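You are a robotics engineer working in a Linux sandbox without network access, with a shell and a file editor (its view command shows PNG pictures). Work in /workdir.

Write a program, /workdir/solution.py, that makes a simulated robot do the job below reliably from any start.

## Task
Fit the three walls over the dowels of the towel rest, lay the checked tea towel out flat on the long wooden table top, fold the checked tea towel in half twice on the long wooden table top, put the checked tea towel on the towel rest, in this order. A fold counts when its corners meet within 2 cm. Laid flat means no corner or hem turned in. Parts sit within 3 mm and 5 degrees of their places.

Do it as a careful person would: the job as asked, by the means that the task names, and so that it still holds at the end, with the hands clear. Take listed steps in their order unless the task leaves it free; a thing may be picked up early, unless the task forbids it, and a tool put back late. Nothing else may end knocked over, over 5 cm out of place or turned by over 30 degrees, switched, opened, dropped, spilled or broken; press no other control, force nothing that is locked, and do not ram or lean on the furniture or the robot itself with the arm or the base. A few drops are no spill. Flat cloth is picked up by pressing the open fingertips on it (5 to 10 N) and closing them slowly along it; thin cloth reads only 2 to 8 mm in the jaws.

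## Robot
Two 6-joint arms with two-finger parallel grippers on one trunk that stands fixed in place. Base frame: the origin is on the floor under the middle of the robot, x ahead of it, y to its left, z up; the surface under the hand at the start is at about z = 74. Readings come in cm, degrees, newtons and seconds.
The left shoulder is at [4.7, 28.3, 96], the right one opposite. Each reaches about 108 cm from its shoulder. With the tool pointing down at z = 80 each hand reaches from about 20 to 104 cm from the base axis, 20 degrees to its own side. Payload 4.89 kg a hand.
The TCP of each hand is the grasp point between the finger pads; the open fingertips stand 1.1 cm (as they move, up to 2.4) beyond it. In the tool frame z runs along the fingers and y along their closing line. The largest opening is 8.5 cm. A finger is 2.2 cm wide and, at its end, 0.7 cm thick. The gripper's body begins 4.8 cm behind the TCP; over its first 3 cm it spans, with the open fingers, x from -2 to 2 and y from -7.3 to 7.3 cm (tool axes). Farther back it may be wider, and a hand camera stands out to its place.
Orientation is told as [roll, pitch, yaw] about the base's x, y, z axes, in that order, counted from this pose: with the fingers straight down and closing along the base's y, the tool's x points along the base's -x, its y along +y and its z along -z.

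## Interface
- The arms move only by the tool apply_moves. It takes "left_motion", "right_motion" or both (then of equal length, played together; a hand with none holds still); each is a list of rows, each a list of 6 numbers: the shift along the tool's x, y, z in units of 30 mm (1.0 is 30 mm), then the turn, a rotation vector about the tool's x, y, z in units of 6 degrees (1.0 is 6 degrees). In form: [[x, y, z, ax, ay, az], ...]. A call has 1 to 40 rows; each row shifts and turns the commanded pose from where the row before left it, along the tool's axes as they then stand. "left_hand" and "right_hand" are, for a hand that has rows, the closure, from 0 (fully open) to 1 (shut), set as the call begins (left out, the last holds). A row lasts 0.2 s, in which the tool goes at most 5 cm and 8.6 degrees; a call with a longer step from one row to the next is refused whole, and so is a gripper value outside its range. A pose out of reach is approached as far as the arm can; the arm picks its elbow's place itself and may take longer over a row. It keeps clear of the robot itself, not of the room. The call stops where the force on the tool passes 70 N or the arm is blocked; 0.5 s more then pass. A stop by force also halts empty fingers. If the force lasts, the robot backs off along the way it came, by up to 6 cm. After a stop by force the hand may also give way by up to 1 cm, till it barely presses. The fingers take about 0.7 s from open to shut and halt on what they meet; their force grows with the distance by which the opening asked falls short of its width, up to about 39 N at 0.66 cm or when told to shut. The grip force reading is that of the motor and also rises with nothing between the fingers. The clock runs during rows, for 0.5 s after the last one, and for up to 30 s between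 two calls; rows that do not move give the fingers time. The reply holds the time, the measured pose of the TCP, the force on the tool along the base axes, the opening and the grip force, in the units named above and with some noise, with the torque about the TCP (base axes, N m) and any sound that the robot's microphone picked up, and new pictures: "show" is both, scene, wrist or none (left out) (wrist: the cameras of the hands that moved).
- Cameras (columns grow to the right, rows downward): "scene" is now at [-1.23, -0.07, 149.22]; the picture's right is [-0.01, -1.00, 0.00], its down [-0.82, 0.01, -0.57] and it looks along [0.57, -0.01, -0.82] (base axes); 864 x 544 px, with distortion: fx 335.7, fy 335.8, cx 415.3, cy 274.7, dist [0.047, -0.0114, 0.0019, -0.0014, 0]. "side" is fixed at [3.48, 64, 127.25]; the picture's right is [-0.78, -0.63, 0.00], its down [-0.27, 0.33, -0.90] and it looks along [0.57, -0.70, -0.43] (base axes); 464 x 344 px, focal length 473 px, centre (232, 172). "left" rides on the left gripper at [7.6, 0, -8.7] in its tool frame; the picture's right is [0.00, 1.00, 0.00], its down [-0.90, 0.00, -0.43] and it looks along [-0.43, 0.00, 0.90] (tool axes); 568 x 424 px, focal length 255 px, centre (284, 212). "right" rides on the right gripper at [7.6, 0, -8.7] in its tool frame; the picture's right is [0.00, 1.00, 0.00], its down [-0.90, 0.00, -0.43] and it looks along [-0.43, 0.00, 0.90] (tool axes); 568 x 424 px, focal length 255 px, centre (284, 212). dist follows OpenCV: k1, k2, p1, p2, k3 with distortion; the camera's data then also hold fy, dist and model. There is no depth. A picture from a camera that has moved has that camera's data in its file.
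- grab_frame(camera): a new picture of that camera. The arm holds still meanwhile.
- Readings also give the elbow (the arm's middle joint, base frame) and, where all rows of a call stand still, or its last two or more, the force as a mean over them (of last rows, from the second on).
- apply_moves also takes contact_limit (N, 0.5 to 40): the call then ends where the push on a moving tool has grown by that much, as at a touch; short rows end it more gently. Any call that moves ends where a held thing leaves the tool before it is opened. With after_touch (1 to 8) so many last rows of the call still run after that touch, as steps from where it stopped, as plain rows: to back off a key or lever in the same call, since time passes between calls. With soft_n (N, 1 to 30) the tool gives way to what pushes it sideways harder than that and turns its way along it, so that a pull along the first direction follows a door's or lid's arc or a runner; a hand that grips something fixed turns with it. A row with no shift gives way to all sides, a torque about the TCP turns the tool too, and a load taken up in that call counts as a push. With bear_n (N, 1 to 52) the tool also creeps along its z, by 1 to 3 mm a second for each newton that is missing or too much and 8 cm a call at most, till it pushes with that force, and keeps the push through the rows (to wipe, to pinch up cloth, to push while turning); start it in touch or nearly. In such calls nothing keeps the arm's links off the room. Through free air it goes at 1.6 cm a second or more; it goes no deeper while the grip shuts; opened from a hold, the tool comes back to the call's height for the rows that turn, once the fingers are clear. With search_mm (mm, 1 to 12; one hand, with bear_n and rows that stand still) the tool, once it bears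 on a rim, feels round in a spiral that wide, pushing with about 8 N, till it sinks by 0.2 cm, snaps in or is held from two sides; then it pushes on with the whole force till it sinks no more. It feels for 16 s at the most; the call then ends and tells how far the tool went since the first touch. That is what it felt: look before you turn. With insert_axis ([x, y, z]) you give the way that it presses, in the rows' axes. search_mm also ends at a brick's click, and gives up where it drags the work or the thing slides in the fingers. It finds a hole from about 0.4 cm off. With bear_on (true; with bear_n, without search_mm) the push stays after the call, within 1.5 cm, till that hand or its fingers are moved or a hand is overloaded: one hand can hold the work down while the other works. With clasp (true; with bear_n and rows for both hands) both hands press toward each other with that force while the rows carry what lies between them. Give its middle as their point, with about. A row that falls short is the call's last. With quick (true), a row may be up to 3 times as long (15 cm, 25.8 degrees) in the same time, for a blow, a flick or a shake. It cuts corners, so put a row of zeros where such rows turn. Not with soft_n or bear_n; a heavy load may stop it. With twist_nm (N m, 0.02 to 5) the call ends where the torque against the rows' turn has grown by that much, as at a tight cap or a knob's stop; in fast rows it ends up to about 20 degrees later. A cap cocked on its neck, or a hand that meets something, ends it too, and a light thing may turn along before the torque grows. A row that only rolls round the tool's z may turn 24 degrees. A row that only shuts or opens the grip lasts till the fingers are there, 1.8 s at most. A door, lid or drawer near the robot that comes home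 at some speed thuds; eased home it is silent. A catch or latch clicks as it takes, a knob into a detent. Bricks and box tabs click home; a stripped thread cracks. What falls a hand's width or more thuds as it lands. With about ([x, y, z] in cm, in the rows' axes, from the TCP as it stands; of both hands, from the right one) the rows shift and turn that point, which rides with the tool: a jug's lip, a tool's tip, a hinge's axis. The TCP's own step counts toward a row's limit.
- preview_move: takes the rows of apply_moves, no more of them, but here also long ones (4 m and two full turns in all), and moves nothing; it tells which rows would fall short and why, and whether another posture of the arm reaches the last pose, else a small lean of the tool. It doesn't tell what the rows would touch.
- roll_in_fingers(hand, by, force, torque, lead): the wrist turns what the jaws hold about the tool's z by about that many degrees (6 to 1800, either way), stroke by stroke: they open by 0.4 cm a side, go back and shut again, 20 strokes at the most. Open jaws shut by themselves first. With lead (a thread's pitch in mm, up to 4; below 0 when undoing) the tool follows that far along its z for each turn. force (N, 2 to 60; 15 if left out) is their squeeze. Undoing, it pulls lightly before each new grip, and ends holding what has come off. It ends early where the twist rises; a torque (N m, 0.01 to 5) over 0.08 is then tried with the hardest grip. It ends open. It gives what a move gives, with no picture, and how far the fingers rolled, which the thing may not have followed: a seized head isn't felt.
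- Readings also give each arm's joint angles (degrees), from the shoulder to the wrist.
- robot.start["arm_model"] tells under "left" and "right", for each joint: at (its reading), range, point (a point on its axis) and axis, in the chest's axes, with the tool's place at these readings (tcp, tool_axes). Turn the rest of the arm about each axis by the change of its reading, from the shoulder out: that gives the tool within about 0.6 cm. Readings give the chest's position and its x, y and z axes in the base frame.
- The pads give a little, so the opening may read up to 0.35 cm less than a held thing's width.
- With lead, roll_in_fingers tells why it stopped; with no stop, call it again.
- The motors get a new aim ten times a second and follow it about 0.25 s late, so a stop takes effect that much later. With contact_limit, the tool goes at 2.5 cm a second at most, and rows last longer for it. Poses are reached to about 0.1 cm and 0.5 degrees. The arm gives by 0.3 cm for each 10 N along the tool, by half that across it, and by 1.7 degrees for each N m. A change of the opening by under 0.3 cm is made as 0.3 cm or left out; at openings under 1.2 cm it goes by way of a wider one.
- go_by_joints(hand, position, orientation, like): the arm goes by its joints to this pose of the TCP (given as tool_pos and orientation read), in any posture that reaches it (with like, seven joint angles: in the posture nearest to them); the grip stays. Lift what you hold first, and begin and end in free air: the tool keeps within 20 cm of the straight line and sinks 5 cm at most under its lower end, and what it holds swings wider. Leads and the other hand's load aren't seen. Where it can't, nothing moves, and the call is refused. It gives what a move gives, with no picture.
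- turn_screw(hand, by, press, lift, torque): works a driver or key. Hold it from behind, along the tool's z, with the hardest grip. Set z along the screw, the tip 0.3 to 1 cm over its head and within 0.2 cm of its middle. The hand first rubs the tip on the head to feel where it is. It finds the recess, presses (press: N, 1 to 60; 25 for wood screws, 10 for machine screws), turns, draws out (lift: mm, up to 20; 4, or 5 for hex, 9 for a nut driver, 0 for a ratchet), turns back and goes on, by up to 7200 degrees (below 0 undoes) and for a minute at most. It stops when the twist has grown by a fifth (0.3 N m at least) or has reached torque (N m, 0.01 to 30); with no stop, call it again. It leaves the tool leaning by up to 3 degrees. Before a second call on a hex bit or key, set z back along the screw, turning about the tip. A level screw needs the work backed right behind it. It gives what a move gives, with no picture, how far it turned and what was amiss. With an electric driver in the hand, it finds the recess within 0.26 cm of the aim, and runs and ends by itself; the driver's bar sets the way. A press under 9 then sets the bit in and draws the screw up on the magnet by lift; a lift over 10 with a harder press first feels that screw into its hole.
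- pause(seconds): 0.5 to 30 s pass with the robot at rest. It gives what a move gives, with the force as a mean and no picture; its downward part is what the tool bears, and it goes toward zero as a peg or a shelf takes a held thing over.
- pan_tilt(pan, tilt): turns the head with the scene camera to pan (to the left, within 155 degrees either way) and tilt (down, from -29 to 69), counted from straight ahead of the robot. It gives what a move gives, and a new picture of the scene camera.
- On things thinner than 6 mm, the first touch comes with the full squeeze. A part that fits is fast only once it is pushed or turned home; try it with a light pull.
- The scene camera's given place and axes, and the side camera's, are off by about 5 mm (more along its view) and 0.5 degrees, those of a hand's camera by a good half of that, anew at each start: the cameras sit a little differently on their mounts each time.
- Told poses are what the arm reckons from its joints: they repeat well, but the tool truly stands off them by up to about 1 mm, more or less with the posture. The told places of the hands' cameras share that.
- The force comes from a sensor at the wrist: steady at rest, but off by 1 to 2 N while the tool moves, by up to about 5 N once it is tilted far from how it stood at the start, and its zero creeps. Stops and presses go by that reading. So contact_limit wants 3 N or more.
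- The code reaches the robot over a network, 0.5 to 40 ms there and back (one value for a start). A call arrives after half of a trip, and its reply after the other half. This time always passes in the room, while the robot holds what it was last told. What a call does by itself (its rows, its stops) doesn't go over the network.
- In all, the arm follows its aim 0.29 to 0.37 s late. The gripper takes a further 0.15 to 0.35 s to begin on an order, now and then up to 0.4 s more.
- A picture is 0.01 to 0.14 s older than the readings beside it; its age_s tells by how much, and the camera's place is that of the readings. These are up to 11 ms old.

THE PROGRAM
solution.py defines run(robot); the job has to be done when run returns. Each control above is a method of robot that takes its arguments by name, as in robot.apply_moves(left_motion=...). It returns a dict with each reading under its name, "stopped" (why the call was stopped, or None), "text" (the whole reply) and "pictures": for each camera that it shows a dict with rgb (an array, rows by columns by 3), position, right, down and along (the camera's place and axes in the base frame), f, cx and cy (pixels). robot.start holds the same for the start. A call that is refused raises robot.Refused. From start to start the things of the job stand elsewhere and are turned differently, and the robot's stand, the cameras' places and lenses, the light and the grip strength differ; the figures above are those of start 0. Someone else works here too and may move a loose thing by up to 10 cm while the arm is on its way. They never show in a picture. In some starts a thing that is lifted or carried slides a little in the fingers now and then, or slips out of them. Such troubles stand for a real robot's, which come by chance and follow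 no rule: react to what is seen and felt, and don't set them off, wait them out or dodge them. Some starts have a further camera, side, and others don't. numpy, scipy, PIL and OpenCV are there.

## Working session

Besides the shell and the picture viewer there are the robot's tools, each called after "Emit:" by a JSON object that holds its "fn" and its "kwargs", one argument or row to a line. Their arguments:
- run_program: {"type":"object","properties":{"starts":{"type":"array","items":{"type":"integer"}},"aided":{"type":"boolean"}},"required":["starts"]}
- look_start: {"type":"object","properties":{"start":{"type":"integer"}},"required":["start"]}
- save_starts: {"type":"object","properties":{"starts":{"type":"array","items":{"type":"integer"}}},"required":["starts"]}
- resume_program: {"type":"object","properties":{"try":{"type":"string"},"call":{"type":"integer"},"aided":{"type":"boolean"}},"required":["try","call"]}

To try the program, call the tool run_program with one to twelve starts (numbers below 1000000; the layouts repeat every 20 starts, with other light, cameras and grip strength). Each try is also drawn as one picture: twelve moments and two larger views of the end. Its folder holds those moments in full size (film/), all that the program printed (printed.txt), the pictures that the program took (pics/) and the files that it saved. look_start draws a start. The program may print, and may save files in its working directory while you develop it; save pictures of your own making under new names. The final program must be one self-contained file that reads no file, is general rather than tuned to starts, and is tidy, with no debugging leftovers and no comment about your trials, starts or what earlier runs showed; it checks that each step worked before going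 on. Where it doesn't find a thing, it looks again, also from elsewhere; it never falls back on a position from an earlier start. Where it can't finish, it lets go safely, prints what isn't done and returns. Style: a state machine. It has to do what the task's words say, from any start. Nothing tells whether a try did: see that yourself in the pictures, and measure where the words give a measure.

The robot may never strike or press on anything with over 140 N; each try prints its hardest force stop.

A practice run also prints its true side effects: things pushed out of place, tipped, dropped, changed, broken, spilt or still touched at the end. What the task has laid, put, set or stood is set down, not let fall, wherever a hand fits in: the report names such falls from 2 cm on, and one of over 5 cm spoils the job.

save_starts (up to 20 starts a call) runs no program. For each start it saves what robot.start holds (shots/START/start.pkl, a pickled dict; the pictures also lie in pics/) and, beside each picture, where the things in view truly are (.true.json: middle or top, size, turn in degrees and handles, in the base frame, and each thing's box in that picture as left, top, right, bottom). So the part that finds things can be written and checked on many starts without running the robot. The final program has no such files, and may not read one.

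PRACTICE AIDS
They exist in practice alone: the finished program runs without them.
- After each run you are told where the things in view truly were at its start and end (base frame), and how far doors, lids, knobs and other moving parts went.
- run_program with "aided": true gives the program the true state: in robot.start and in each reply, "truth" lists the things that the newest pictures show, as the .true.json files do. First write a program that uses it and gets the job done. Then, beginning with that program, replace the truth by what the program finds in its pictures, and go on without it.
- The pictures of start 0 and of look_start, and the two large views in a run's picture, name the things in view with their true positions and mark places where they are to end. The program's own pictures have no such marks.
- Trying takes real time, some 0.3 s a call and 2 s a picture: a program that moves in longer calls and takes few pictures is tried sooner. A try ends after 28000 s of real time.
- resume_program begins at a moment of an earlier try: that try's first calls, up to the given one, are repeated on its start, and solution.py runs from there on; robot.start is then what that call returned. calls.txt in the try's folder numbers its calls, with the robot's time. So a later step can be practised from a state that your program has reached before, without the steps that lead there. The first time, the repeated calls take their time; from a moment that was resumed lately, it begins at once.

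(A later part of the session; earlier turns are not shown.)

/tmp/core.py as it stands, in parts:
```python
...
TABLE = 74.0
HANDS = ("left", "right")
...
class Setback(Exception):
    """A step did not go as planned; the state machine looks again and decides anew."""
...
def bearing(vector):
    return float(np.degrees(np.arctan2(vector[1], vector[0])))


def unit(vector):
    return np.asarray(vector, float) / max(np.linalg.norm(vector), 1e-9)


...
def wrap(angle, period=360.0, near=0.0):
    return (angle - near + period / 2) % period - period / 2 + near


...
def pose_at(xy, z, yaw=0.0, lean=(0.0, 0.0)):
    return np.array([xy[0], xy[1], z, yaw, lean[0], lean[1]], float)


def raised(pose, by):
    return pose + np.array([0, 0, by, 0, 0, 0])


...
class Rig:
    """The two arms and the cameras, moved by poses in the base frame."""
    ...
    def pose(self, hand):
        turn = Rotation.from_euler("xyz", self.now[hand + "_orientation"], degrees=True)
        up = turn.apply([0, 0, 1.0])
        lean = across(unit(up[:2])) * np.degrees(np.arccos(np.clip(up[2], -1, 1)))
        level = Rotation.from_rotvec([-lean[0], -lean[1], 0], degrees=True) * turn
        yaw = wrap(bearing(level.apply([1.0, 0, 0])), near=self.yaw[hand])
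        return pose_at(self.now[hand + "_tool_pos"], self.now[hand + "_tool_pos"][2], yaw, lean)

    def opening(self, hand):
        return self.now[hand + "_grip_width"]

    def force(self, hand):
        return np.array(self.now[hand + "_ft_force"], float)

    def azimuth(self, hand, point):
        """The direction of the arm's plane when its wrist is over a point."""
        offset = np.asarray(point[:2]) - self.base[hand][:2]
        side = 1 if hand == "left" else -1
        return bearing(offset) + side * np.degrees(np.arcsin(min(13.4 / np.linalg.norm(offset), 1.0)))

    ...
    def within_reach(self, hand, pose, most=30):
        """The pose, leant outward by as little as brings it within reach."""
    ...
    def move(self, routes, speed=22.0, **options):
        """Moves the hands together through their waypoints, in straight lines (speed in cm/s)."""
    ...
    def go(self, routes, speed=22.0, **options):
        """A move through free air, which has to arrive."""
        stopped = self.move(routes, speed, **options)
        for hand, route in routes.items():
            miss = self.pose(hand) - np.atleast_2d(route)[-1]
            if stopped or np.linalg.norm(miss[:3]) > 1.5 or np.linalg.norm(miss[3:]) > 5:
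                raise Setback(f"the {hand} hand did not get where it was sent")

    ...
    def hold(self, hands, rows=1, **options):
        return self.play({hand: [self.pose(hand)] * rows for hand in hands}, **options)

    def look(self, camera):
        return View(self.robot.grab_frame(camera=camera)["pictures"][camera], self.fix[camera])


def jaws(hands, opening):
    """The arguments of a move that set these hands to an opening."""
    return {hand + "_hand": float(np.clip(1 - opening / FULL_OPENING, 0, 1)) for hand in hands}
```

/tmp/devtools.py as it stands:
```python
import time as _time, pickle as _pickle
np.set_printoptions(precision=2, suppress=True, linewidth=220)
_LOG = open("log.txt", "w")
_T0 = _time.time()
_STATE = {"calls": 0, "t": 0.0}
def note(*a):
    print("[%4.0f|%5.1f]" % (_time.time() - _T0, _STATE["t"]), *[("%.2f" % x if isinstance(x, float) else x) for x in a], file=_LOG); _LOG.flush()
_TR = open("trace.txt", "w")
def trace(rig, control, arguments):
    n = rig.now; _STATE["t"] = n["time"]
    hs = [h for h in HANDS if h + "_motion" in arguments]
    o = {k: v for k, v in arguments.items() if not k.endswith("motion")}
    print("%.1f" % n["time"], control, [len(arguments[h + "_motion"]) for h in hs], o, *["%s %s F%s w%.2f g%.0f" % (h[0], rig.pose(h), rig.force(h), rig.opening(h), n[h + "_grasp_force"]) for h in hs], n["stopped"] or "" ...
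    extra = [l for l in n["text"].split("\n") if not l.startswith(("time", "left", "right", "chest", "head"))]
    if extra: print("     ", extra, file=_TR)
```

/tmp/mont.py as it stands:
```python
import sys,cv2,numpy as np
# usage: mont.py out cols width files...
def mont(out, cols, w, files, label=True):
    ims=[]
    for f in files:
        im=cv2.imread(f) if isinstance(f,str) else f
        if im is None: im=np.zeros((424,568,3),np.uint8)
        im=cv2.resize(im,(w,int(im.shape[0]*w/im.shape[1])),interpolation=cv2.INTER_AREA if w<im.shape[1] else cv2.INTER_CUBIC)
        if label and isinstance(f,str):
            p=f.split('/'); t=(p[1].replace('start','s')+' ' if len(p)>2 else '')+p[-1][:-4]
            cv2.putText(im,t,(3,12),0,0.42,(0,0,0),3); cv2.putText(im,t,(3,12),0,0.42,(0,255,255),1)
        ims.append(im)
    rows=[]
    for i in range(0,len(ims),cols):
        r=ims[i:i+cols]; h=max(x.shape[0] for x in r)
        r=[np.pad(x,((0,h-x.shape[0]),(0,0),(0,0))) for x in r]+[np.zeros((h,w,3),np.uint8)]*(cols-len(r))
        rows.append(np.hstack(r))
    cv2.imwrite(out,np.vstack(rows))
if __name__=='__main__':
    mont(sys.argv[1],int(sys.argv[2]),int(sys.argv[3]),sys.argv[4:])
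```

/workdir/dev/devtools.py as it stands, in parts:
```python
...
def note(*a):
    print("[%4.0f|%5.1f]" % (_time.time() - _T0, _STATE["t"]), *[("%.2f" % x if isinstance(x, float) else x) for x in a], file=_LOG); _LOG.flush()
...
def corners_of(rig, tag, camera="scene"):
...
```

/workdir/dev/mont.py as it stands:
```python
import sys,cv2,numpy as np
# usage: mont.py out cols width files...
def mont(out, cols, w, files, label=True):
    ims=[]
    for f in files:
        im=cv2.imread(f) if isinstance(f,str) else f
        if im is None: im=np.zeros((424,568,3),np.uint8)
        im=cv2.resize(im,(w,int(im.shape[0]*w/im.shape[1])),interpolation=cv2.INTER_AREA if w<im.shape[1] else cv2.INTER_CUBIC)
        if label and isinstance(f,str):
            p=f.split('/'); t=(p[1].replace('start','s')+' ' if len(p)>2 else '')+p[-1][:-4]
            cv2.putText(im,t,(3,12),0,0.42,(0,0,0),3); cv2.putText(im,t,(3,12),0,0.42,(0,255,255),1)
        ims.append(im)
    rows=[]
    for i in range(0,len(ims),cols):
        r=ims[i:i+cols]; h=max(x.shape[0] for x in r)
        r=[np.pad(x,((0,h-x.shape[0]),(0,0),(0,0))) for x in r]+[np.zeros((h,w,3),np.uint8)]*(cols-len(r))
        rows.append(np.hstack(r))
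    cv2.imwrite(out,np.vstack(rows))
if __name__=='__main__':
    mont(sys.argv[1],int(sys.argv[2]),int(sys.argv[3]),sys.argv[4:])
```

View /workdir/runs/008_start0/film.png

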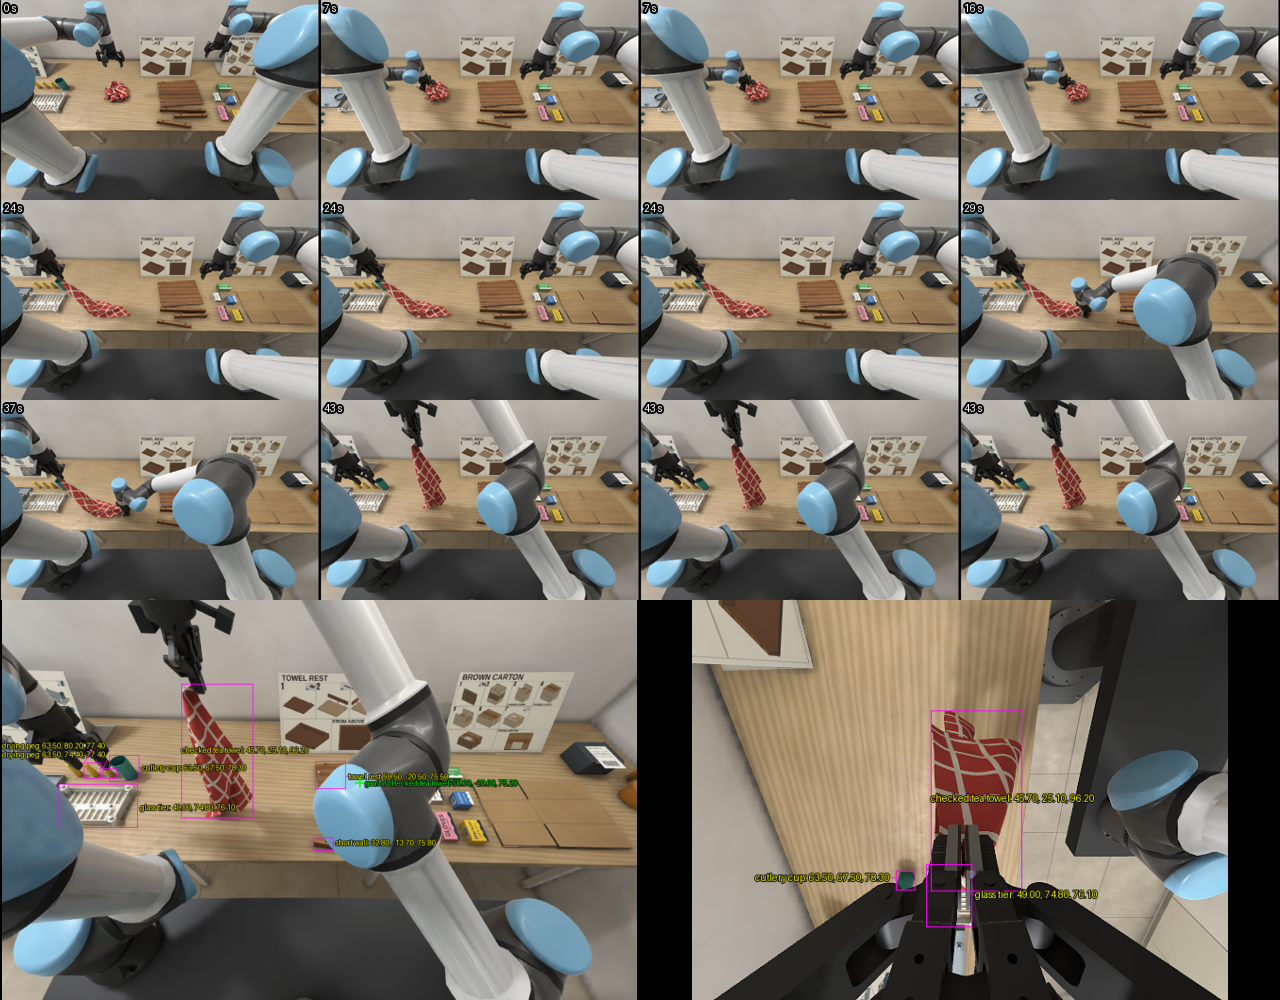

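```bash
cd /workdir && cat > dev/cx.py <<'E'
def touch(rig, hands, press):
    for h in hands:
        for _ in range(4):
            if rig.force(h)[2] > 0.6 * press: break
            rig.hold([h], 4, bear_n=press)

EXIT = {}
def pinch(rig, spots, opening=4.0, press=5, mid=1.1, lift=2):
    over = {}
    for h, (p, e) in spots.items():
        yaw = wrap(e, 180, rig.azimuth(h, p) - (45 if h == "right" else -10))
        EXIT[h] = e - yaw
        over[h] = rig.within_reach(h, pose_at(p, TABLE + 8, yaw))
    routes = {}
    for h in spots:
        here = rig.pose(h); lvl = max(here[2], over[h][2])
        routes[h] = [raised(here, lvl - here[2]), raised(over[h], lvl - over[h][2]), over[h], raised(over[h], -5.3)]
    rig.go(routes, speed=[22, 22, 22, 12], **jaws(spots, opening))
    touch(rig, spots, press)
    t0 = rig.now["time"]
    rig.hold(list(spots), 1, **jaws(spots, mid))
    f1 = [(rig.opening(h), rig.now[h + "_grasp_force"], float(rig.force(h)[2])) for h in spots]
    rig.move({h: raised(rig.pose(h), 0.3) for h in spots})
    rig.hold(list(spots), 1, **jaws(spots, 0))
    f = [(rig.opening(h), rig.now[h + "_grasp_force"], float(rig.force(h)[2])) for h in spots]
    t1 = rig.now["time"]
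    rig.move({h: raised(rig.pose(h), lift) for h in spots}, speed=10, **jaws(spots, 0))
    note("pinched", list(spots), "dt", t1 - t0, f1, f, [(rig.opening(h), rig.now[h + "_grasp_force"]) for h in spots])

def P(rig, h, xy, z, e):
    yaw = wrap(e - EXIT[h], 360, rig.azimuth(h, xy))
    return rig.within_reach(h, pose_at(xy, z, yaw))

def stretch(rig, first, limit=4):
    l, r = rig.pose("left"), rig.pose("right")
    u = np.r_[unit(l[:3] - r[:3]), 0, 0, 0]
    st = rig.move({"left": l + first * u / 2, "right": r - first * u / 2}, speed=2.0, contact_limit=limit)
    d = np.linalg.norm(rig.pose("left")[:3] - rig.pose("right")[:3])
    note("stretched", d, rig.force("left"), rig.force("right"), rig.opening("left"), rig.opening("right"), (st or "")[:70])
    return d

def bis(K, a): return unit(sum(unit(K[(a + j) % 4] - K[a])[:2] for j in (1, 3)))
def run(robot):
    try:
        main(Rig(robot), robot)
    except Setback as e:
        note("SETBACK", e); print(e)
E
cat > dev/c3.py <<'E'
def main(rig, robot):
    T = robot.start["truth"]
    top = [t for t in T if t["name"] == "long wooden table top"][0]["top"]
    rest = [t for t in T if t["name"] == "towel rest" and "centre" in t][0]["centre"]
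    tw = [t for t in T if t["name"] == "checked tea towel"][0]
    edge = top[0] - 34
    ym = (rest[1] + 17 + top[1] + 52) / 2
    xm = max(edge + 20, 45)
    note("edge", edge, "ym", ym, "xm", xm)
    c = np.array(tw["centre"][:2])
    k = max(np.array(tw["own_corners"])[:, :2], key=lambda p: np.linalg.norm(p - c))
    d = unit(c - k)
    rig.go({"left": pose_at((50, 30), 105), "right": pose_at((45, -30), 105)})
    L = lambda xy, z, e: P(rig, "left", xy, z, e)
    R = lambda xy, z, e: P(rig, "right", xy, z, e)
    pinch(rig, {"left": (k + 2.0 * d, bearing(d))})
    y = rig.pose("left")[3]
    rig.go({"left": [pose_at((xm, ym - 14), 133, y), pose_at((xm, ym - 14), 127, y), pose_at((xm, ym + 20), 102, y), pose_at((xm, ym + 17), 79, y)]}, speed=[22, 15, 15, 22])
    rig.hold(["left"], **jaws(["left"], 5))
    rig.go({"left": pose_at((xm, ym + 20), 102, y)})
    K = corners_of(rig, "drag"); rig.look("left")
    a = int(np.argmin(K[:, 1] + 2 * K[:, 2]))
    d = bis(K, a)
    pinch(rig, {"left": (K[a, :2] + 1.8 * d, bearing(d))})
    y = rig.pose("left")[3]
    rig.go({"left": [pose_at((xm, ym), 100, y), L((xm, ym - 14), 133, -90), L((xm, ym - 14), 129, -90), L((xm, ym + 20), 104, -90)]}, speed=[22, 22, 15, 15])
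    K = corners_of(rig, "drag A%d" % a)
    cc = (a + 2) % 4
    d = bis(K, cc)
    pinch(rig, {"right": (K[cc, :2] + 1.8 * d, bearing(d))})
    x0 = max(edge + 6, 35)
    rig.go({"left": [L((xm, ym + 22), 108, -90), L((x0, ym + 24), 106, -90)], "right": [R((xm, ym - 20), 108, 90), R((x0, ym - 24), 106, 90)]}, speed=18)
    half = stretch(rig, 10) / 2 - 0.8
    K = corners_of(rig, "diag")
    rig.go({"left": [L((x0, ym + half), 101, -90), L((x0 + 26, ym + half), 87, -90), L((x0 + 26, ym + half - 2), 87, -90)], "right": [R((x0, ym - half), 101, 90), R((x0 + 26, ym - half), 87, 90), R((x0 + 28, ym - half + 7), 78, 90)]}, speed=15)
    rig.hold(["right"], **jaws(["right"], 4))
    rig.go({"right": raised(rig.pose("right"), 15)})
    K = corners_of(rig, "right off"); rig.look("left"); rig.look("right")
    b = max(((a + 1) % 4, (a + 3) % 4), key=lambda i: np.linalg.norm(K[i] - K[a]))
    d = unit(unit(K[a] - K[b]) + unit(K[cc] - K[b]))[:2]
    pinch(rig, {"right": (K[b, :2] + 1.8 * d, bearing(d))})
    rig.go({"left": [L((x0 + 15, ym + 22), 100, -90), L((x0, ym + 20), 112, -90)], "right": [R((x0 + 5, ym - 15), 100, 90), R((x0, ym - 20), 112, 90)]}, speed=18)
    half = stretch(rig, 12) / 2 - 0.4
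    K = corners_of(rig, "edge")
    rig.go({"left": [L((x0 - 2, ym + half), 108, -110), L((x0 + 30, ym + half), 78.5, -135), L((x0 + 32, ym + half), 76.8, -135)], "right": [R((x0 - 2, ym - half), 108, 110), R((x0 + 30, ym - half), 78.5, 135), R((x0 + 32, ym - half), 76.8, 135)]}, speed=[15, 15, 8])
    K = corners_of(rig, "laid")
    rig.hold(HANDS, **jaws(HANDS, 5))
    rig.go({h: raised(rig.pose(h), 12) for h in HANDS})
    rig.look("left"); rig.look("right")
    rig.go({"left": pose_at((40, 55), 112, rig.pose("left")[3]), "right": pose_at((45, -30), 112, rig.pose("right")[3])})
    K = corners_of(rig, "flat")
E
cat dev/core.py dev/devtools.py dev/cx.py dev/c3.py > solution.py
```

```text
(no output)
```

Emit:
{"fn": "run_program", "kwargs": {
  "starts": [0,2,3,9],
  "aided": true
}}

```text
start 0: the program ran to its end; ended at 65 s after 22 calls; force stops 0; side effects: none; picture: runs/009_start0/film.png
truly, at the start (base frame, cm): towel rest middle [59.5, -20.5, 75.5], turned -85.0 degrees; long wall middle [42.9, -20.7, 75.8], turned -92.0 degrees; short wall middle [38.6, -25.6, 75.8], turned -88.0 degrees; short wall middle [32.8, -13.7, 75.8], turned -99.0 degrees; checked tea towel middle [58.2, 27.0, 76.5], its own corners [[62.2, 36.5, 76.3], [50.5, 26.9, 75.8], [50.6, 21.5, 77.7], [67.2, 25.4, 74.1]], 21% lying open; long wooden table top top [64.0, 10.0, 74.0], turned 90.0 degrees; towel rest top [58.6, -20.6, 75.2], turned -85.0 degrees; sponge box middle [64.0, -55.5, 75.8], turned -90.0 degrees; descaler box middle [54.5, -48.0, 75.4], turned 0.0 degrees; scourer box middle [51.5, -56.5, 75.9], turned 0.0 degrees; towel rest leaflet middle [86.9, -10.6, 87.3], turned -89.0 degrees; glove box middle [41.0, -48.0, 75.3], turned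 0.0 degrees; dish soap box middle [39.0, -56.5, 75.5], turned 0.0 degrees; brown carton left top flap middle [57.0, -73.0, 74.9], turned to 0.0 degrees (shut 90.0, open 0.0)
truly, at the end (base frame, cm): towel rest middle [59.5, -20.5, 75.5], turned -85.0 degrees; long wall middle [42.9, -20.7, 75.8], turned -92.0 degrees; short wall middle [38.6, -25.6, 75.8], turned -88.0 degrees; short wall middle [32.8, -13.7, 75.8], turned -99.0 degrees; checked tea towel middle [46.5, 36.3, 75.0], its own corners [[52.6, 46.2, 75.7], [52.3, 29.6, 74.1], [46.2, 11.9, 74.1], [43.9, 39.1, 74.2]], 37% lying open; long wooden table top top [64.0, 10.0, 74.0], turned 90.0 degrees; towel rest top [58.6, -20.6, 75.2], turned -85.0 degrees; cutlery cup middle [63.5, 67.5, 78.3], turned -90.0 degrees; glass tier middle [49.0, 74.8, 76.1], turned -90.0 degrees; drying peg middle [63.5, 74.4, 77.4], turned -90.0 degrees; drying peg middle [63.5, 80.2, 77.4], turned -90.0 degrees
truly, parts that move: brown carton left top flap turns from 90 (shut) to 0 (open) degrees: 0 at the start, 0 to 0 on the way, 0 at the end
the right hand did not get where it was sent

start 2: the program ran to its end; ended at 52 s after 22 calls; force stops 0; side effects: none; picture: runs/009_start2/film.png
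truly, at the start (base frame, cm): towel rest middle [56.3, -27.2, 75.5], turned -90.0 degrees; long wall middle [39.1, -19.4, 75.8], turned -85.0 degrees; short wall middle [33.1, -24.7, 75.8], turned -95.0 degrees; short wall middle [28.0, -31.1, 75.8], turned -94.0 degrees; checked tea towel middle [45.4, 15.3, 76.2], its own corners [[41.1, 25.2, 75.4], [42.3, 8.3, 74.1], [43.6, 5.3, 74.4], [50.9, 24.5, 74.1]], 27% lying open; long wooden table top top [59.0, 0.0, 74.0], turned 90.0 degrees; towel rest top [55.4, -27.2, 75.2], turned -90.0 degrees; descaler box middle [49.5, -58.0, 75.4], turned 0.0 degrees; sponge box middle [59.0, -65.5, 75.8], turned -90.0 degrees; scourer box middle [46.5, -66.5, 75.9], turned 0.0 degrees; glove box middle [36.0, -58.0, 75.3], turned 0.0 degrees; towel rest leaflet middle [81.9, -19.2, 87.3], turned -88.0 degrees
truly, at the end (base frame, cm): towel rest middle [56.3, -27.2, 75.5], turned -90.0 degrees; long wall middle [39.1, -19.4, 75.8], turned -85.0 degrees; short wall middle [33.1, -24.7, 75.8], turned -95.0 degrees; short wall middle [28.0, -31.1, 75.8], turned -94.0 degrees; checked tea towel middle [46.0, 32.3, 75.6], its own corners [[43.4, 38.8, 77.0], [43.2, 15.8, 74.1], [53.4, 23.7, 74.1], [44.6, 37.6, 75.1]], 23% lying open; long wooden table top top [59.0, 0.0, 74.0], turned 90.0 degrees; towel rest top [55.4, -27.2, 75.2], turned -90.0 degrees; cutlery cup middle [58.5, 57.5, 78.3], turned -90.0 degrees; glass tier middle [44.0, 64.8, 76.1], turned -90.0 degrees; drying peg middle [58.5, 64.4, 77.4], turned -90.0 degrees; drying peg middle [58.5, 70.2, 77.4], turned -90.0 degrees
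the right hand did not get where it was sent

start 3: the program ran to its end; ended at 118 s after 53 calls; force stops 0; side effects: none; picture: runs/009_start3/film.png
truly, at the start (base frame, cm): towel rest middle [60.5, -26.1, 75.5], turned -96.0 degrees; long wall middle [43.3, -20.0, 75.8], turned -86.0 degrees; short wall middle [38.8, -23.5, 75.8], turned -90.0 degrees; short wall middle [35.3, -10.6, 75.8], turned -90.0 degrees; checked tea towel middle [56.3, 18.1, 76.2], its own corners [[55.3, 29.5, 75.6], [46.8, 13.1, 74.3], [51.5, 11.2, 78.1], [66.6, 22.8, 74.1]], 26% lying open; long wooden table top top [64.0, 5.0, 74.0], turned 90.0 degrees; towel rest top [59.6, -26.0, 75.2], turned -96.0 degrees; towel rest leaflet middle [86.4, -16.8, 87.3], turned -93.0 degrees; descaler box middle [54.5, -53.0, 75.4], turned 0.0 degrees; glove box middle [41.0, -53.0, 75.3], turned 0.0 degrees; sponge box middle [64.0, -60.5, 75.8], turned -90.0 degrees; scourer box middle [51.5, -61.5, 75.9], turned 0.0 degrees
truly, at the end (base frame, cm): towel rest middle [60.5, -26.1, 75.5], turned -96.0 degrees; long wall middle [43.3, -20.0, 75.8], turned -86.0 degrees; short wall middle [38.8, -23.5, 75.8], turned -90.0 degrees; short wall middle [35.3, -10.6, 75.8], turned -90.0 degrees; checked tea towel middle [48.4, 46.2, 75.3], its own corners [[46.5, 33.4, 77.7], [42.2, 43.6, 78.1], [68.3, 53.5, 74.1], [30.7, 44.2, 75.5]], 31% lying open; long wooden table top top [64.0, 5.0, 74.0], turned 90.0 degrees; towel rest top [59.6, -26.0, 75.2], turned -96.0 degrees; glass tier middle [49.0, 69.8, 76.1], turned -90.0 degrees; cutlery cup middle [63.5, 62.5, 78.3], turned -90.0 degrees; glove box middle [41.0, -53.0, 75.3], turned 0.0 degrees; descaler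 box middle [54.5, -53.0, 75.4], turned 0.0 degrees; drying peg middle [63.5, 69.4, 77.4], turned -90.0 degrees

start 9: the program ran to its end; ended at 99 s after 43 calls; force stops 0; side effects: tea towel is still touched; picture: runs/009_start9/film.png
truly, at the start (base frame, cm): towel rest middle [61.6, -28.4, 75.5], turned -86.0 degrees; long wall middle [44.8, -16.1, 75.8], turned 87.0 degrees; short wall middle [39.5, -36.7, 75.8], turned -94.0 degrees; short wall middle [34.0, -24.7, 75.8], turned -98.0 degrees; checked tea towel middle [58.9, 22.0, 76.2], its own corners [[57.3, 31.8, 77.1], [54.3, 16.3, 74.1], [55.1, 14.3, 76.7], [67.6, 27.5, 74.1]], 24% lying open; long wooden table top top [64.0, 5.0, 74.0], turned 90.0 degrees; towel rest top [60.7, -28.5, 75.2], turned -86.0 degrees; descaler box middle [54.5, -53.0, 75.4], turned 0.0 degrees; glove box middle [41.0, -53.0, 75.3], turned 0.0 degrees; towel rest leaflet middle [86.6, -19.4, 87.3], turned -90.0 degrees; scourer box middle [51.5, -61.5, 75.9], turned 0.0 degrees; sponge box middle [64.0, -60.5, 75.8], turned -90.0 degrees
truly, at the end (base frame, cm): towel rest middle [61.6, -28.4, 75.5], turned -86.0 degrees; long wall middle [44.8, -16.1, 75.8], turned 87.0 degrees; short wall middle [39.5, -36.7, 75.8], turned -94.0 degrees; short wall middle [34.0, -24.7, 75.8], turned -98.0 degrees; checked tea towel middle [44.1, 11.7, 84.1], its own corners [[50.5, 17.4, 74.9], [46.7, 19.9, 74.2], [48.3, 4.5, 76.2], [48.7, 8.5, 83.2]], 13% lying open; long wooden table top top [64.0, 5.0, 74.0], turned 90.0 degrees; towel rest top [60.7, -28.5, 75.2], turned -86.0 degrees; cutlery cup middle [63.5, 62.5, 78.3], turned -90.0 degrees; glass tier middle [49.0, 69.8, 76.1], turned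 -90.0 degrees; drying peg middle [63.5, 69.4, 77.4], turned -90.0 degrees; drying peg middle [63.5, 75.2, 77.4], turned -90.0 degrees; drying peg middle [63.5, 81.0, 77.4], turned -90.0 degrees
the left hand did not get where it was sent
```

```bash
cd /workdir; for s in 0 2 3 9; do echo == $s; cat runs/009_start$s/log.txt | cut -c1-200; done
```

```text
== 0
[   0|  0.0] edge 30.00 ym 29.25 xm 50.00
[  68| 19.1] pinched ['left'] dt 8.60 [(1.17, 4.4, 6.5)] [(0.24, 4.3, 1.0)] [(0.15, 39.3)]
[ 128| 31.0] drag [[52.7, 46.2, 75.7], [52.3, 29.5, 74.1], [45.6, 11.9, 74.1], [43.9, 39.1, 74.2]] 0.37 80.60
[ 167| 48.5] pinched ['left'] dt 8.00 [(1.12, 1.4, 10.0)] [(0.0, 0.0, 0.7)] [(0.0, 0.0)]
[ 181| 59.5] drag A2 [[52.6, 46.2, 75.7], [52.3, 29.6, 74.1], [46.2, 11.9, 74.1], [43.9, 39.1, 74.2]] 0.37 80.60
[ 187| 64.9] SETBACK the right hand did not get where it was sent
== 2
[   0|  0.0] edge 25.00 ym 20.90 xm 45.00
[  47| 13.8] pinched ['left'] dt 4.60 [(0.99, 2.8, 8.5)] [(0.36, 24.3, 2.5)] [(0.36, 23.7)]
[ 119| 25.3] drag [[43.7, 39.1, 77.0], [43.6, 16.5, 74.1], [53.1, 23.2, 74.1], [44.8, 37.6, 75.2]] 0.24 81.20
[ 150| 38.2] pinched ['left'] dt 4.30 [(1.17, 1.9, 5.9)] [(0.05, 0.0, 0.7)] [(0.05, 0.0)]
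[ 164| 47.7] drag A1 [[43.4, 38.8, 77.0], [43.2, 15.8, 74.1], [53.4, 23.7, 74.1], [44.6, 37.6, 75.1]] 0.23 81.20
[ 170| 52.4] SETBACK the right hand did not get where it was sent
== 3
[   0|  0.0] edge 30.00 ym 23.95 xm 50.00
[  58| 18.0] pinched ['left'] dt 8.10 [(1.15, 3.0, 11.0)] [(0.23, 8.0, 3.2)] [(0.23, 8.4)]
[ 118| 29.6] drag [[48.5, 43.1, 77.6], [48.5, 27.7, 74.1], [51.4, 10.5, 74.1], [48.4, 40.8, 74.1]] 0.37 80.80
[ 164| 48.4] pinched ['left'] dt 8.20 [(1.13, 1.2, 9.7)] [(0.28, 3.2, 3.4)] [(0.21, 32.8)]
[ 207| 58.8] drag A2 [[46.0, 18.1, 76.6], [44.6, 42.6, 75.7], [49.5, 47.7, 100.4], [46.1, 33.5, 75.4]] 0.22 102.80
[ 248| 70.9] pinched ['right'] dt 3.70 [(1.13, 1.2, 9.1)] [(0.16, 32.7, 3.7)] [(0.16, 32.9)]
[ 266| 76.4] stretched 50.60 [-0.6 -3.8  0.2] [-0.1  4.3 -0.6] 0.21 0.16 stopped in row 6 (left hand): the force on the tool changed by as much
[ 268| 76.4] diag [[36.0, -0.9, 105.0], [37.2, 30.9, 83.5], [35.1, 52.3, 102.2], [35.7, 16.0, 84.8]] 0.15 105.20
[ 296| 83.4] right off [[64.4, 4.3, 77.9], [48.5, 30.6, 74.1], [61.1, 50.2, 83.7], [49.7, 15.9, 74.8]] 0.44 85.90
[ 350| 98.9] pinched ['right'] dt 8.90 [(0.97, 1.6, 9.2)] [(0.0, 1.4, 3.3)] [(0.0, 0.1)]
[ 376|106.8] stretched 51.77 [-1.4  0.   0.1] [-0.5  0.2 -0.5] 0.21 0.00 
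[ 378|106.8] edge [[49.3, 33.2, 77.7], [30.1, 43.1, 84.3], [35.3, 53.6, 108.7], [28.5, 40.5, 74.8]] 0.19 110.80
[ 400|111.5] laid [[46.5, 33.4, 77.7], [42.5, 44.0, 78.7], [69.3, 52.6, 74.5], [30.7, 44.0, 75.5]] 0.30 78.70
[ 412|117.5] flat [[46.5, 33.4, 77.7], [42.2, 43.6, 78.1], [68.3, 53.5, 74.1], [30.7, 44.2, 75.5]] 0.31 78.30
== 9
[   0|  0.0] edge 30.00 ym 22.80 xm 50.00
[  64| 15.8] pinched ['left'] dt 7.60 [(1.12, 1.5, 8.5)] [(0.4, 8.5, 4.1)] [(0.19, 3.8)]
[ 124| 27.2] drag [[50.3, 33.3, 75.3], [56.4, 21.2, 74.1], [57.7, 41.6, 74.1], [50.9, 48.5, 77.2]] 0.21 80.30
[ 172| 42.9] pinched ['left'] dt 7.80 [(1.21, 1.6, 9.2)] [(0.25, 3.4, 2.5)] [(0.19, 3.5)]
[ 213| 53.1] drag A1 [[53.8, 41.0, 74.1], [49.5, 48.9, 98.5], [53.9, 41.9, 74.3], [50.9, 15.2, 74.5]] 0.24 103.90
[ 260| 68.7] pinched ['right'] dt 8.00 [(1.12, 2.6, 8.3)] [(0.25, 4.4, 2.5)] [(0.25, 3.5)]
[ 278| 74.0] stretched 50.62 [-0.1 -2.9 -0.8] [-0.2  2.9 -0.1] 0.19 0.25 stopped in row 6 (right hand): the force on the tool changed by as muc
[ 281| 74.0] diag [[39.3, 17.2, 90.6], [34.0, 52.0, 99.6], [35.1, 32.0, 79.6], [36.4, -3.5, 101.9]] 0.20 106.40
[ 305| 80.7] right off [[58.7, 16.9, 74.1], [61.5, 50.7, 81.4], [44.2, 32.4, 74.1], [62.1, 3.9, 74.3]] 0.45 86.40
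[ 365| 96.7] pinched ['right'] dt 8.60 [(1.21, 7.0, 8.3)] [(0.81, 6.6, 3.5)] [(0.31, 21.9)]
[ 377| 99.4] SETBACK the left hand did not get where it was sent
```

```bash
cd /workdir && grep -B1 -A0 "_hand': 1.0" runs/007_start*/trace.txt | grep -v "^--" | python3 -c "
import sys,re
L=[l for l in sys.stdin]
for a,b in zip(L[::2],L[1::2]):
    t=lambda l: float(re.search(r'txt[-:](\d+\.\d)',l).group(1))
    print(a[9:15], '%.1f'%(t(b)-t(a)), a[a.rfind('F['):].strip()[:40], '->', b[b.rfind('F['):].strip()[:40])
"; grep -A6 "bear_n" runs/009_start3/trace.txt | cut -c1-160 | head -30
```

```text
start0 5.9 F[0.  0.4 6.3] w4.00 g0 -> F[1.  0.1 7.4] w0.29 g8
start0 1.7 F[-0.4 -0.8  6.9] w4.07 g1 -> F[1.9 1.4 6.3] w0.20 g39
start0 2.1 F[-1.1 -1.5  8.8] w4.05 g2 -> F[ 0.6 -0.1  6.8] w0.24 g39
start0 1.7 F[ 1.5 -0.2  6.4] w4.05 g0 -> F[0.9 1.5 8.1] w0.00 g26
start0 5.9 F[-0.5  2.1  6.8] w0.92 g0 -> F[-0.2  2.3  6.4] w0.24 g17
start0 6.0 F[-1.2 -1.3  7.7] w3.08 g0 -> F[ 0.5 -0.9  7.2] w0.24 g7
start0 5.9 F[1.2 0.1 4.9] w0.97 g0 -> F[-0.6 -1.1  6.6] w0.24 g13
start0 5.9 F[-1.4 -0.7  8.4] w6.07 g2 -> F[ 0.9 -1.4  7.4] w0.29 g8
start0 5.9 F[ 0.8 -1.   7.7] w2.16 g0 -> F[ 1.1 -0.7  8. ] w0.09 g1
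start3 1.7 F[-1.5  0.1  5.5] w4.05 g0 -> F[-1.  -0.4  7.2] w0.28 g32
start3 6.0 F[-1.2 -1.9  8.2] w4.07 g2 -> F[-1.1  0.7  8.1] w0.37 g5
start3 1.8 F[-0.5  0.9  7.4] w4.05 g1 -> F[-0.1  0.3  5.9] w0.23 g32
start3 6.0 F[-1.5  0.3  8.3] w4.07 g1 -> F[1.1 1.5 6.3] w0.23 g13
start3 6.0 F[1.2 1.6 6.4] w0.99 g2 -> F[-1.7  1.4  6.8] w0.23 g8
start3 5.9 F[-1.7  0.4  6.8] w2.99 g0 -> F[0.6 1.1 5.9] w0.16 g4
start3 5.9 F[-1.6  0.6  7.2] w0.85 g1 -> F[-0.8 -0.2  6.7] w0.21 g16
start3 3.1 F[-1.4  1.7  8.7] w6.07 g3 -> F[-1.2  1.   6.5] w0.23 g14
start3 2.1 F[-0.8 -1.2  7.5] w2.21 g1 -> F[-1.7  0.6  6.3] w0.00 g27
start9 2.0 F[0.4 1.5 7.4] w4.00 g1 -> F[ 1.2 -0.1  7.9] w0.31 g22
start9 1.6 F[-0.1 -1.4  7.1] w4.09 g1 -> F[0.9 0.8 6.4] w0.00 g14
start9 1.6 F[-0.3  0.6  6.3] w4.03 g1 -> F[0.2 0.9 7.8] w0.19 g22
start9 2.6 F[-1.1 -0.8  8.6] w4.03 g1 -> F[ 0.3 -0.4  7.4] w0.28 g22
start9 5.8 F[1.  1.  5.8] w0.99 g1 -> F[-1.4  0.3  7.8] w0.31 g6
start9 5.8 F[-0.7 -0.7  6.9] w3.04 g1 -> F[ 1.1 -1.5  7. ] w0.28 g8
start9 1.4 F[-1.5  0.5  6.3] w0.78 g2 -> F[-1.3 -0.1  7.9] w0.19 g14
start9 5.8 F[-1.4  0.4  6.8] w6.17 g2 -> F[ 0.9 -1.3  8.3] w0.00 g1
start9 5.8 F[-0.8 -1.2  7.8] w2.20 g0 -> F[0.  0.7 6.4] w0.09 g5
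9.0 apply_moves [4] {'bear_n': 5} l [55.4  27.62 76.35 95.    0.27  0.33] F[-1.3  0.2  7.6] w4.05 g1  
10.5 apply_moves [1] {'left_hand': 0.8705882352941177} l [55.44 27.63 76.55 95.    0.17  0.32] F[-3.   0.6 11. ] w1.15 g3  
11.4 apply_moves [1] {} l [55.44 27.64 76.57 95.    0.27  0.33] F[-0.6  0.9  3.5] w1.08 g2  
17.1 apply_moves [1] {'left_hand': 1.0} l [55.45 27.63 76.55 95.    0.27  0.33] F[-0.9  0.3  3.2] w0.23 g8  
18.0 apply_moves [1] {'left_hand': 1.0} l [55.44 27.66 78.39 95.    0.28  0.23] F[-0.4  0.  -0.4] w0.23 g8  
26.1 apply_moves [37] {} l [49.94 40.98 79.02 95.   -0.1  -0.01] F[-0.8  0.4  0.5] w0.23 g8  
27.6 apply_moves [1] {'left_hand': 0.4117647058823529} l [49.92 40.98 79.01 95.   -0.1  -0.01] F[-1.   0.2  0.6] w5.04 g0  
--
38.6 apply_moves [4] {'bear_n': 5} l [ 51.19  12.38  76.5  -82.2    0.27   0.24] F[-1.1  0.4  5.5] w4.07 g1  
40.1 apply_moves [1] {'left_hand': 0.8705882352941177} l [ 51.16  12.31  76.64 -82.3    0.05   0.41] F[-2.8 -0.7  9.7] w1.13 g1  
41.1 apply_moves [1] {} l [ 51.15  12.36  76.67 -82.3   -0.05   0.4 ] F[-0.7 -1.   3.3] w1.08 g0  
46.8 apply_moves [1] {'left_hand': 1.0} l [ 51.17  12.34  76.67 -82.3    0.46   0.36] F[ 0.2 -0.4  3.4] w0.28 g3  
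48.4 apply_moves [1] {'left_hand': 1.0} l [ 51.17  12.46  78.53 -82.3    0.37   0.25] F[-0.9  0.1  0. ] w0.21 g33  
57.1 apply_moves [40] {} l [ 49.91  32.76 112.31  89.9   -0.    -0.1 ] F[-0.3  0.3  0.8] w0.21 g33  
58.8 apply_moves [5] {} l [ 49.95  44.06 103.97  89.9   -0.    -0.1 ] F[-0.3  0.4 -0.3] w0.21 g33  
--
66.3 apply_moves [4] {'bear_n': 5} r [45.98 19.9  76.39 91.4   0.21 -0.49] F[-0.2 -0.9  6.7] w4.07 g1  
67.6 apply_moves [1] {'right_hand': 0.8705882352941177} r [46.08 19.98 76.62 91.4   0.31 -0.49] F[2.2 0.1 9.1] w1.13 g1  
68.5 apply_moves [1] {} r [45.93 19.91 76.61 91.4   0.   -0.2 ] F[0.9 1.  3.5] w1.08 g1  
70.0 apply_moves [1] {'right_hand': 1.0} r [45.94 19.89 76.59 91.3   0.2   0.  ] F[0.9 1.2 3.7] w0.16 g33  
70.9 apply_moves [1] {'right_hand': 1.0} r [45.9  19.85 78.37 91.3   0.1   0.1 ] F[-0.2  0.1 -0.7] w0.16 g33  
74.6 apply_moves [15, 15] {} l [ 35.94  47.87 105.95  89.9   -0.    -0.1 ] F[-0.5 -1.5  0.4] w0.21 g33 r [ 36.01   0.02 106.04  90.3   -0.1   -0.2 ] F[-0.2  1.5
76.4 apply_moves [13, 13] {'contact_limit': 4} l [ 35.94  49.26 105.9   89.9   -0.1   -0.1 ] F[-0.6 -3.8  0.2] w0.21 g32 r [ 35.96  -1.34 106.02  90.4    0.1   
--
89.1 apply_moves [4] {'bear_n': 5} r [51.36 16.39 76.42 16.    0.03 -0.1 ] F[-1.1 -0.9  7.3] w4.07 g1  
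91.4 apply_moves [1] {'right_hand': 0.8705882352941177} r [51.38 16.43 76.61 16.   -0.07 -0.12] F[-0.1  0.2  9.2] w0.97 g2  
92.3 apply_moves [1] {} r [51.33 16.38 76.63 16.    0.06 -0.19] F[0.8 1.3 3.5] w0.92 g0  
98.0 apply_moves [1] {'right_hand': 1.0} r [51.37 16.41 76.6  16.    0.14  0.25] F[0.1 0.4 3.3] w0.00 g1  
98.9 apply_moves [1] {'right_hand': 1.0} r [51.29 16.35 78.4  16.    0.11  0.34] F[ 0.   0.1 -1. ] w0.00 g0  
102.9 apply_moves [16, 16] {} l [ 35.94  43.95 112.02  89.8    0.4   -0.2 ] F[-0.4 -0.1 -0.4] w0.21 g32 r [ 35.9    4.05 111.98  89.8   -0.2   -0.2 ] F[-0.4  0.
```

```bash
cd /workdir && ls runs/009_start3/pics/*.png runs/009_start9/pics/*.png | sed 's/.*start//' | tr '\n' ' '; python3 - <<'E'
import sys,glob,cv2
sys.path.insert(0,'dev')
from mont import mont
ims=[]
for s in (3,9):
    f=[x for x in sorted(glob.glob(f'runs/009_start{s}/pics/*.png')) if '000_' not in x]
    sc=[x for x in f if 'scene' in x]; 
    ims+=[cv2.imread(x)[60:400,120:575] for x in sc[1:4]]+[[x for x in f if 'right' in x][0]]
mont('v/a.png',4,470,ims)
E
```

```text
3/pics/000_left.png 3/pics/000_right.png 3/pics/000_scene.png 3/pics/000_side.png 3/pics/014_scene.png 3/pics/015_left.png 3/pics/027_scene.png 3/pics/039_scene.png 3/pics/044_scene.png 3/pics/045_left.png 3/pics/046_right.png 3/pics/058_scene.png 3/pics/060_scene.png 3/pics/063_left.png 3/pics/064_right.png 3/pics/067_scene.png 9/pics/000_left.png 9/pics/000_right.png 9/pics/000_scene.png 9/pics/000_side.png 9/pics/014_scene.png 9/pics/015_left.png 9/pics/027_scene.png 9/pics/039_scene.png 9/pics/044_scene.png 9/pics/045_left.png 9/pics/046_right.png 
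```

View /workdir/v/a.png

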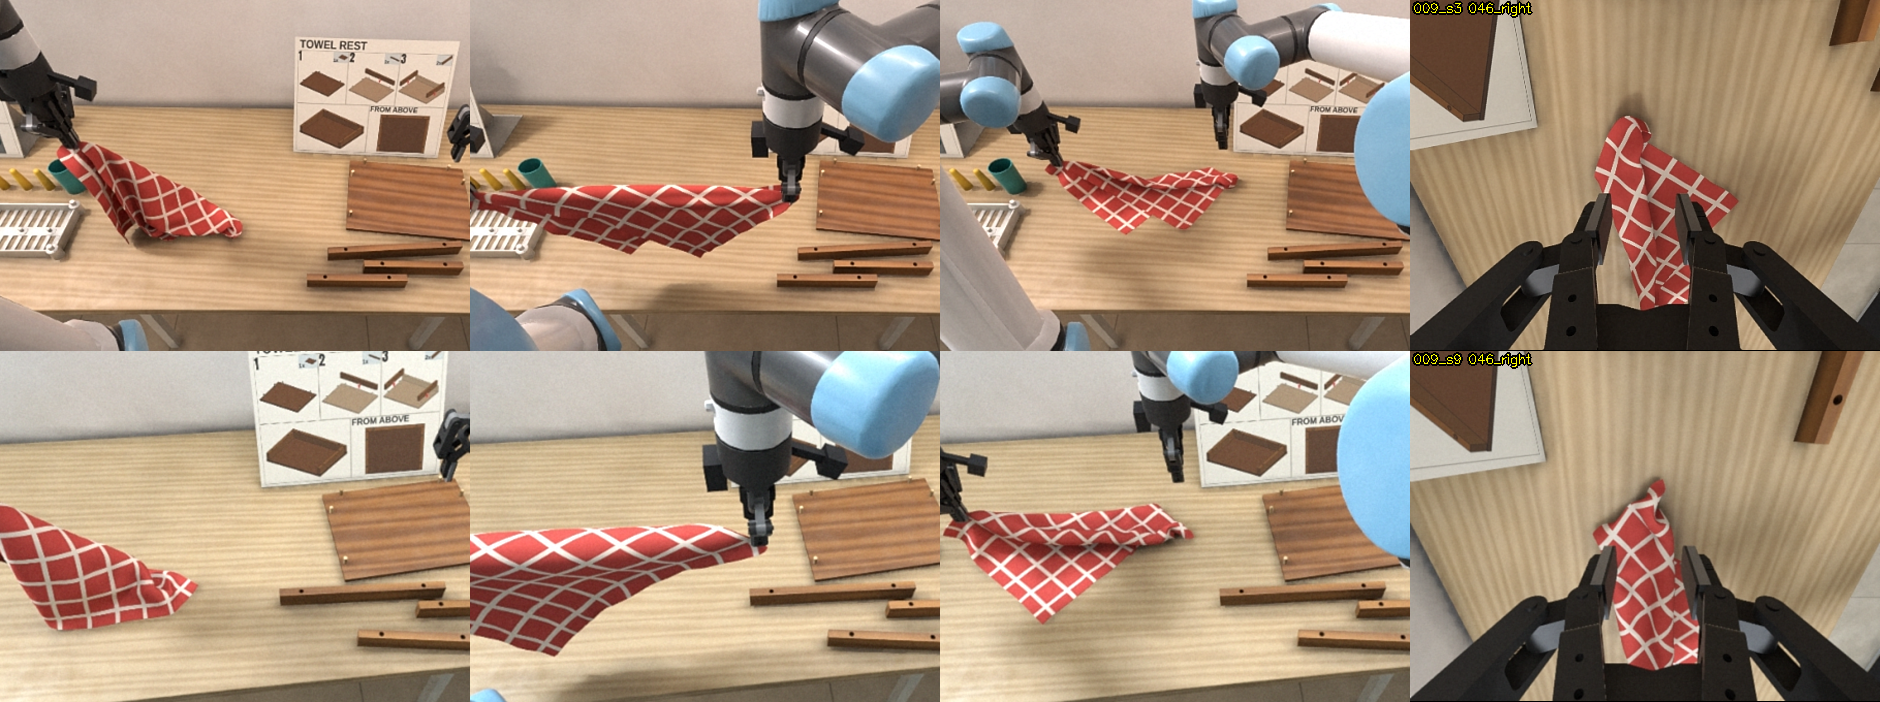

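```bash
cd /workdir
python3 - <<'E'
import re
s=open('/workdir/dev/cx.py').read()
a=s.index("    t0 = rig.now"); b=s.index("def P(")
s=s[:a]+'''    t0 = rig.now["time"]
    rig.hold(list(spots), 2, bear_n=press, **jaws(spots, 0))
    f = [(rig.opening(h), rig.now[h + "_grasp_force"]) for h in spots]
    t1 = rig.now["time"]
    rig.move({h: raised(rig.pose(h), lift) for h in spots}, speed=10, **jaws(spots, 0))
    note("pinched", list(spots), "dt", t1 - t0, f, [(rig.opening(h), rig.now[h + "_grasp_force"]) for h in spots])
    return [h for h in spots if rig.opening(h) < 0.12]

def take(rig, which, bisector=None, inset=2.0):
    todo = list(which)
    for n in range(3):
        K = corners_of(rig, "   take")
        ds = {h: (bisector or bis)(K, which[h]) for h in todo}
        todo = pinch(rig, {h: (K[which[h], :2] + (inset + 0.4 * n) * ds[h], bearing(ds[h])) for h in todo}, opening=4 + 0.8 * n)
        if not todo: return
        rig.hold(todo, **jaws(todo, 4))
    raise Setback("no grip")

'''+s[b:]
s=s.replace("press=5, mid=1.1","press=7").replace("def stretch(rig, first, limit=4)","def stretch(rig, first, limit=3)")
open('/workdir/dev/cx.py','w').write(s)
E
cat > dev/c3.py <<'E'
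def main(rig, robot):
    T = robot.start["truth"]
    top = [t for t in T if t["name"] == "long wooden table top"][0]["top"]
    rest = [t for t in T if t["name"] == "towel rest" and "centre" in t][0]["centre"]
    tw = [t for t in T if t["name"] == "checked tea towel"][0]
    edge = top[0] - 34
    ym = (rest[1] + 17 + top[1] + 52) / 2
    xm = max(edge + 20, 45)
    note("edge", edge, "ym", ym, "xm", xm)
    c = np.array(tw["centre"][:2])
    k = max(np.array(tw["own_corners"])[:, :2], key=lambda p: np.linalg.norm(p - c))
    d = unit(c - k)
    rig.go({"left": pose_at((50, 30), 105), "right": pose_at((45, -30), 105)})
    L = lambda xy, z, e: P(rig, "left", xy, z, e)
    R = lambda xy, z, e: P(rig, "right", xy, z, e)
    pinch(rig, {"left": (k + 2.0 * d, bearing(d))})
    y = rig.pose("left")[3]
    rig.go({"left": [pose_at((xm, ym - 14), 133, y), pose_at((xm, ym - 14), 127, y), pose_at((xm, ym + 20), 102, y), pose_at((xm, ym + 19), 79, y)]}, speed=[22, 15, 15, 22])
    rig.hold(["left"], **jaws(["left"], 5))
    rig.go({"left": pose_at((xm, ym + 20), 102, y)})
    K = corners_of(rig, "drag"); rig.look("left")
    a = int(np.argmin(K[:, 1] + 2 * K[:, 2]))
    take(rig, {"left": a})
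    y = rig.pose("left")[3]
    rig.go({"left": [pose_at((xm, ym), 100, y), L((xm, ym - 16), 134, -90), L((xm, ym - 16), 129, -90), L((xm, ym + 22), 101, -90)]}, speed=[22, 22, 15, 15])
    cc = (a + 2) % 4
    take(rig, {"right": cc})
    x0 = max(edge + 6, 35)
    rig.go({"left": [L((xm, ym + 22), 108, -90), L((x0, ym + 23), 106, -90)], "right": [R((xm, ym - 20), 108, 90), R((x0, ym - 23), 106, 90)]}, speed=18)
    half = stretch(rig, 10) / 2 - 1.5
    K = corners_of(rig, "diag")
    rig.go({"left": [L((x0, ym + half), 101, -90), L((x0 + 28, ym + half), 85, -90)], "right": [R((x0, ym - half), 101, 90), R((x0 + 28, ym - half), 85, 90)]}, speed=15)
    K = corners_of(rig, "diag laid"); rig.look("left"); rig.look("right")
    b = min(((a + 1) % 4, (a + 3) % 4), key=lambda i: K[i, 0])
    long_of_a = (a ^ 1) if np.linalg.norm(K[0] - K[1]) > 0 and LONG01 else (3 - a)
    h = "right" if b == long_of_a else "left"
    s = 1 if h == "left" else -1
    rig.go({h: P(rig, h, (x0 + 30, ym + s * (half - 7)), 78, -90 * s)})
    rig.hold([h], **jaws([h], 4))
    rig.go({h: raised(rig.pose(h), 12)})
    take(rig, {h: b})
    rig.go({"left": [L((x0 + 15, ym + 18), 100, -90), L((x0, ym + 18), 112, -90)], "right": [R((x0 + 15, ym - 18), 100, 90), R((x0, ym - 18), 112, 90)]}, speed=18)
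    half = stretch(rig, 14) / 2 - 0.8
    K = corners_of(rig, "edge")
    rig.go({"left": [L((x0 - 2, ym + half), 108, -110), L((x0 + 30, ym + half), 78.5, -135), L((x0 + 32, ym + half), 76.8, -135)], "right": [R((x0 - 2, ym - half), 108, 110), R((x0 + 30, ym - half), 78.5, 135), R((x0 + 32, ym - half), 76.8, 135)]}, speed=[15, 15, 8])
    K = corners_of(rig, "laid")
    rig.hold(HANDS, **jaws(HANDS, 5))
    rig.go({h: raised(rig.pose(h), 12) for h in HANDS})
    rig.look("left"); rig.look("right")
    rig.go({"left": pose_at((40, 55), 112, rig.pose("left")[3]), "right": pose_at((45, -30), 112, rig.pose("right")[3])})
    K = corners_of(rig, "flat")
LONG01 = True
E
cat dev/core.py dev/devtools.py dev/cx.py dev/c3.py > solution.py
```

```text
(no output)
```

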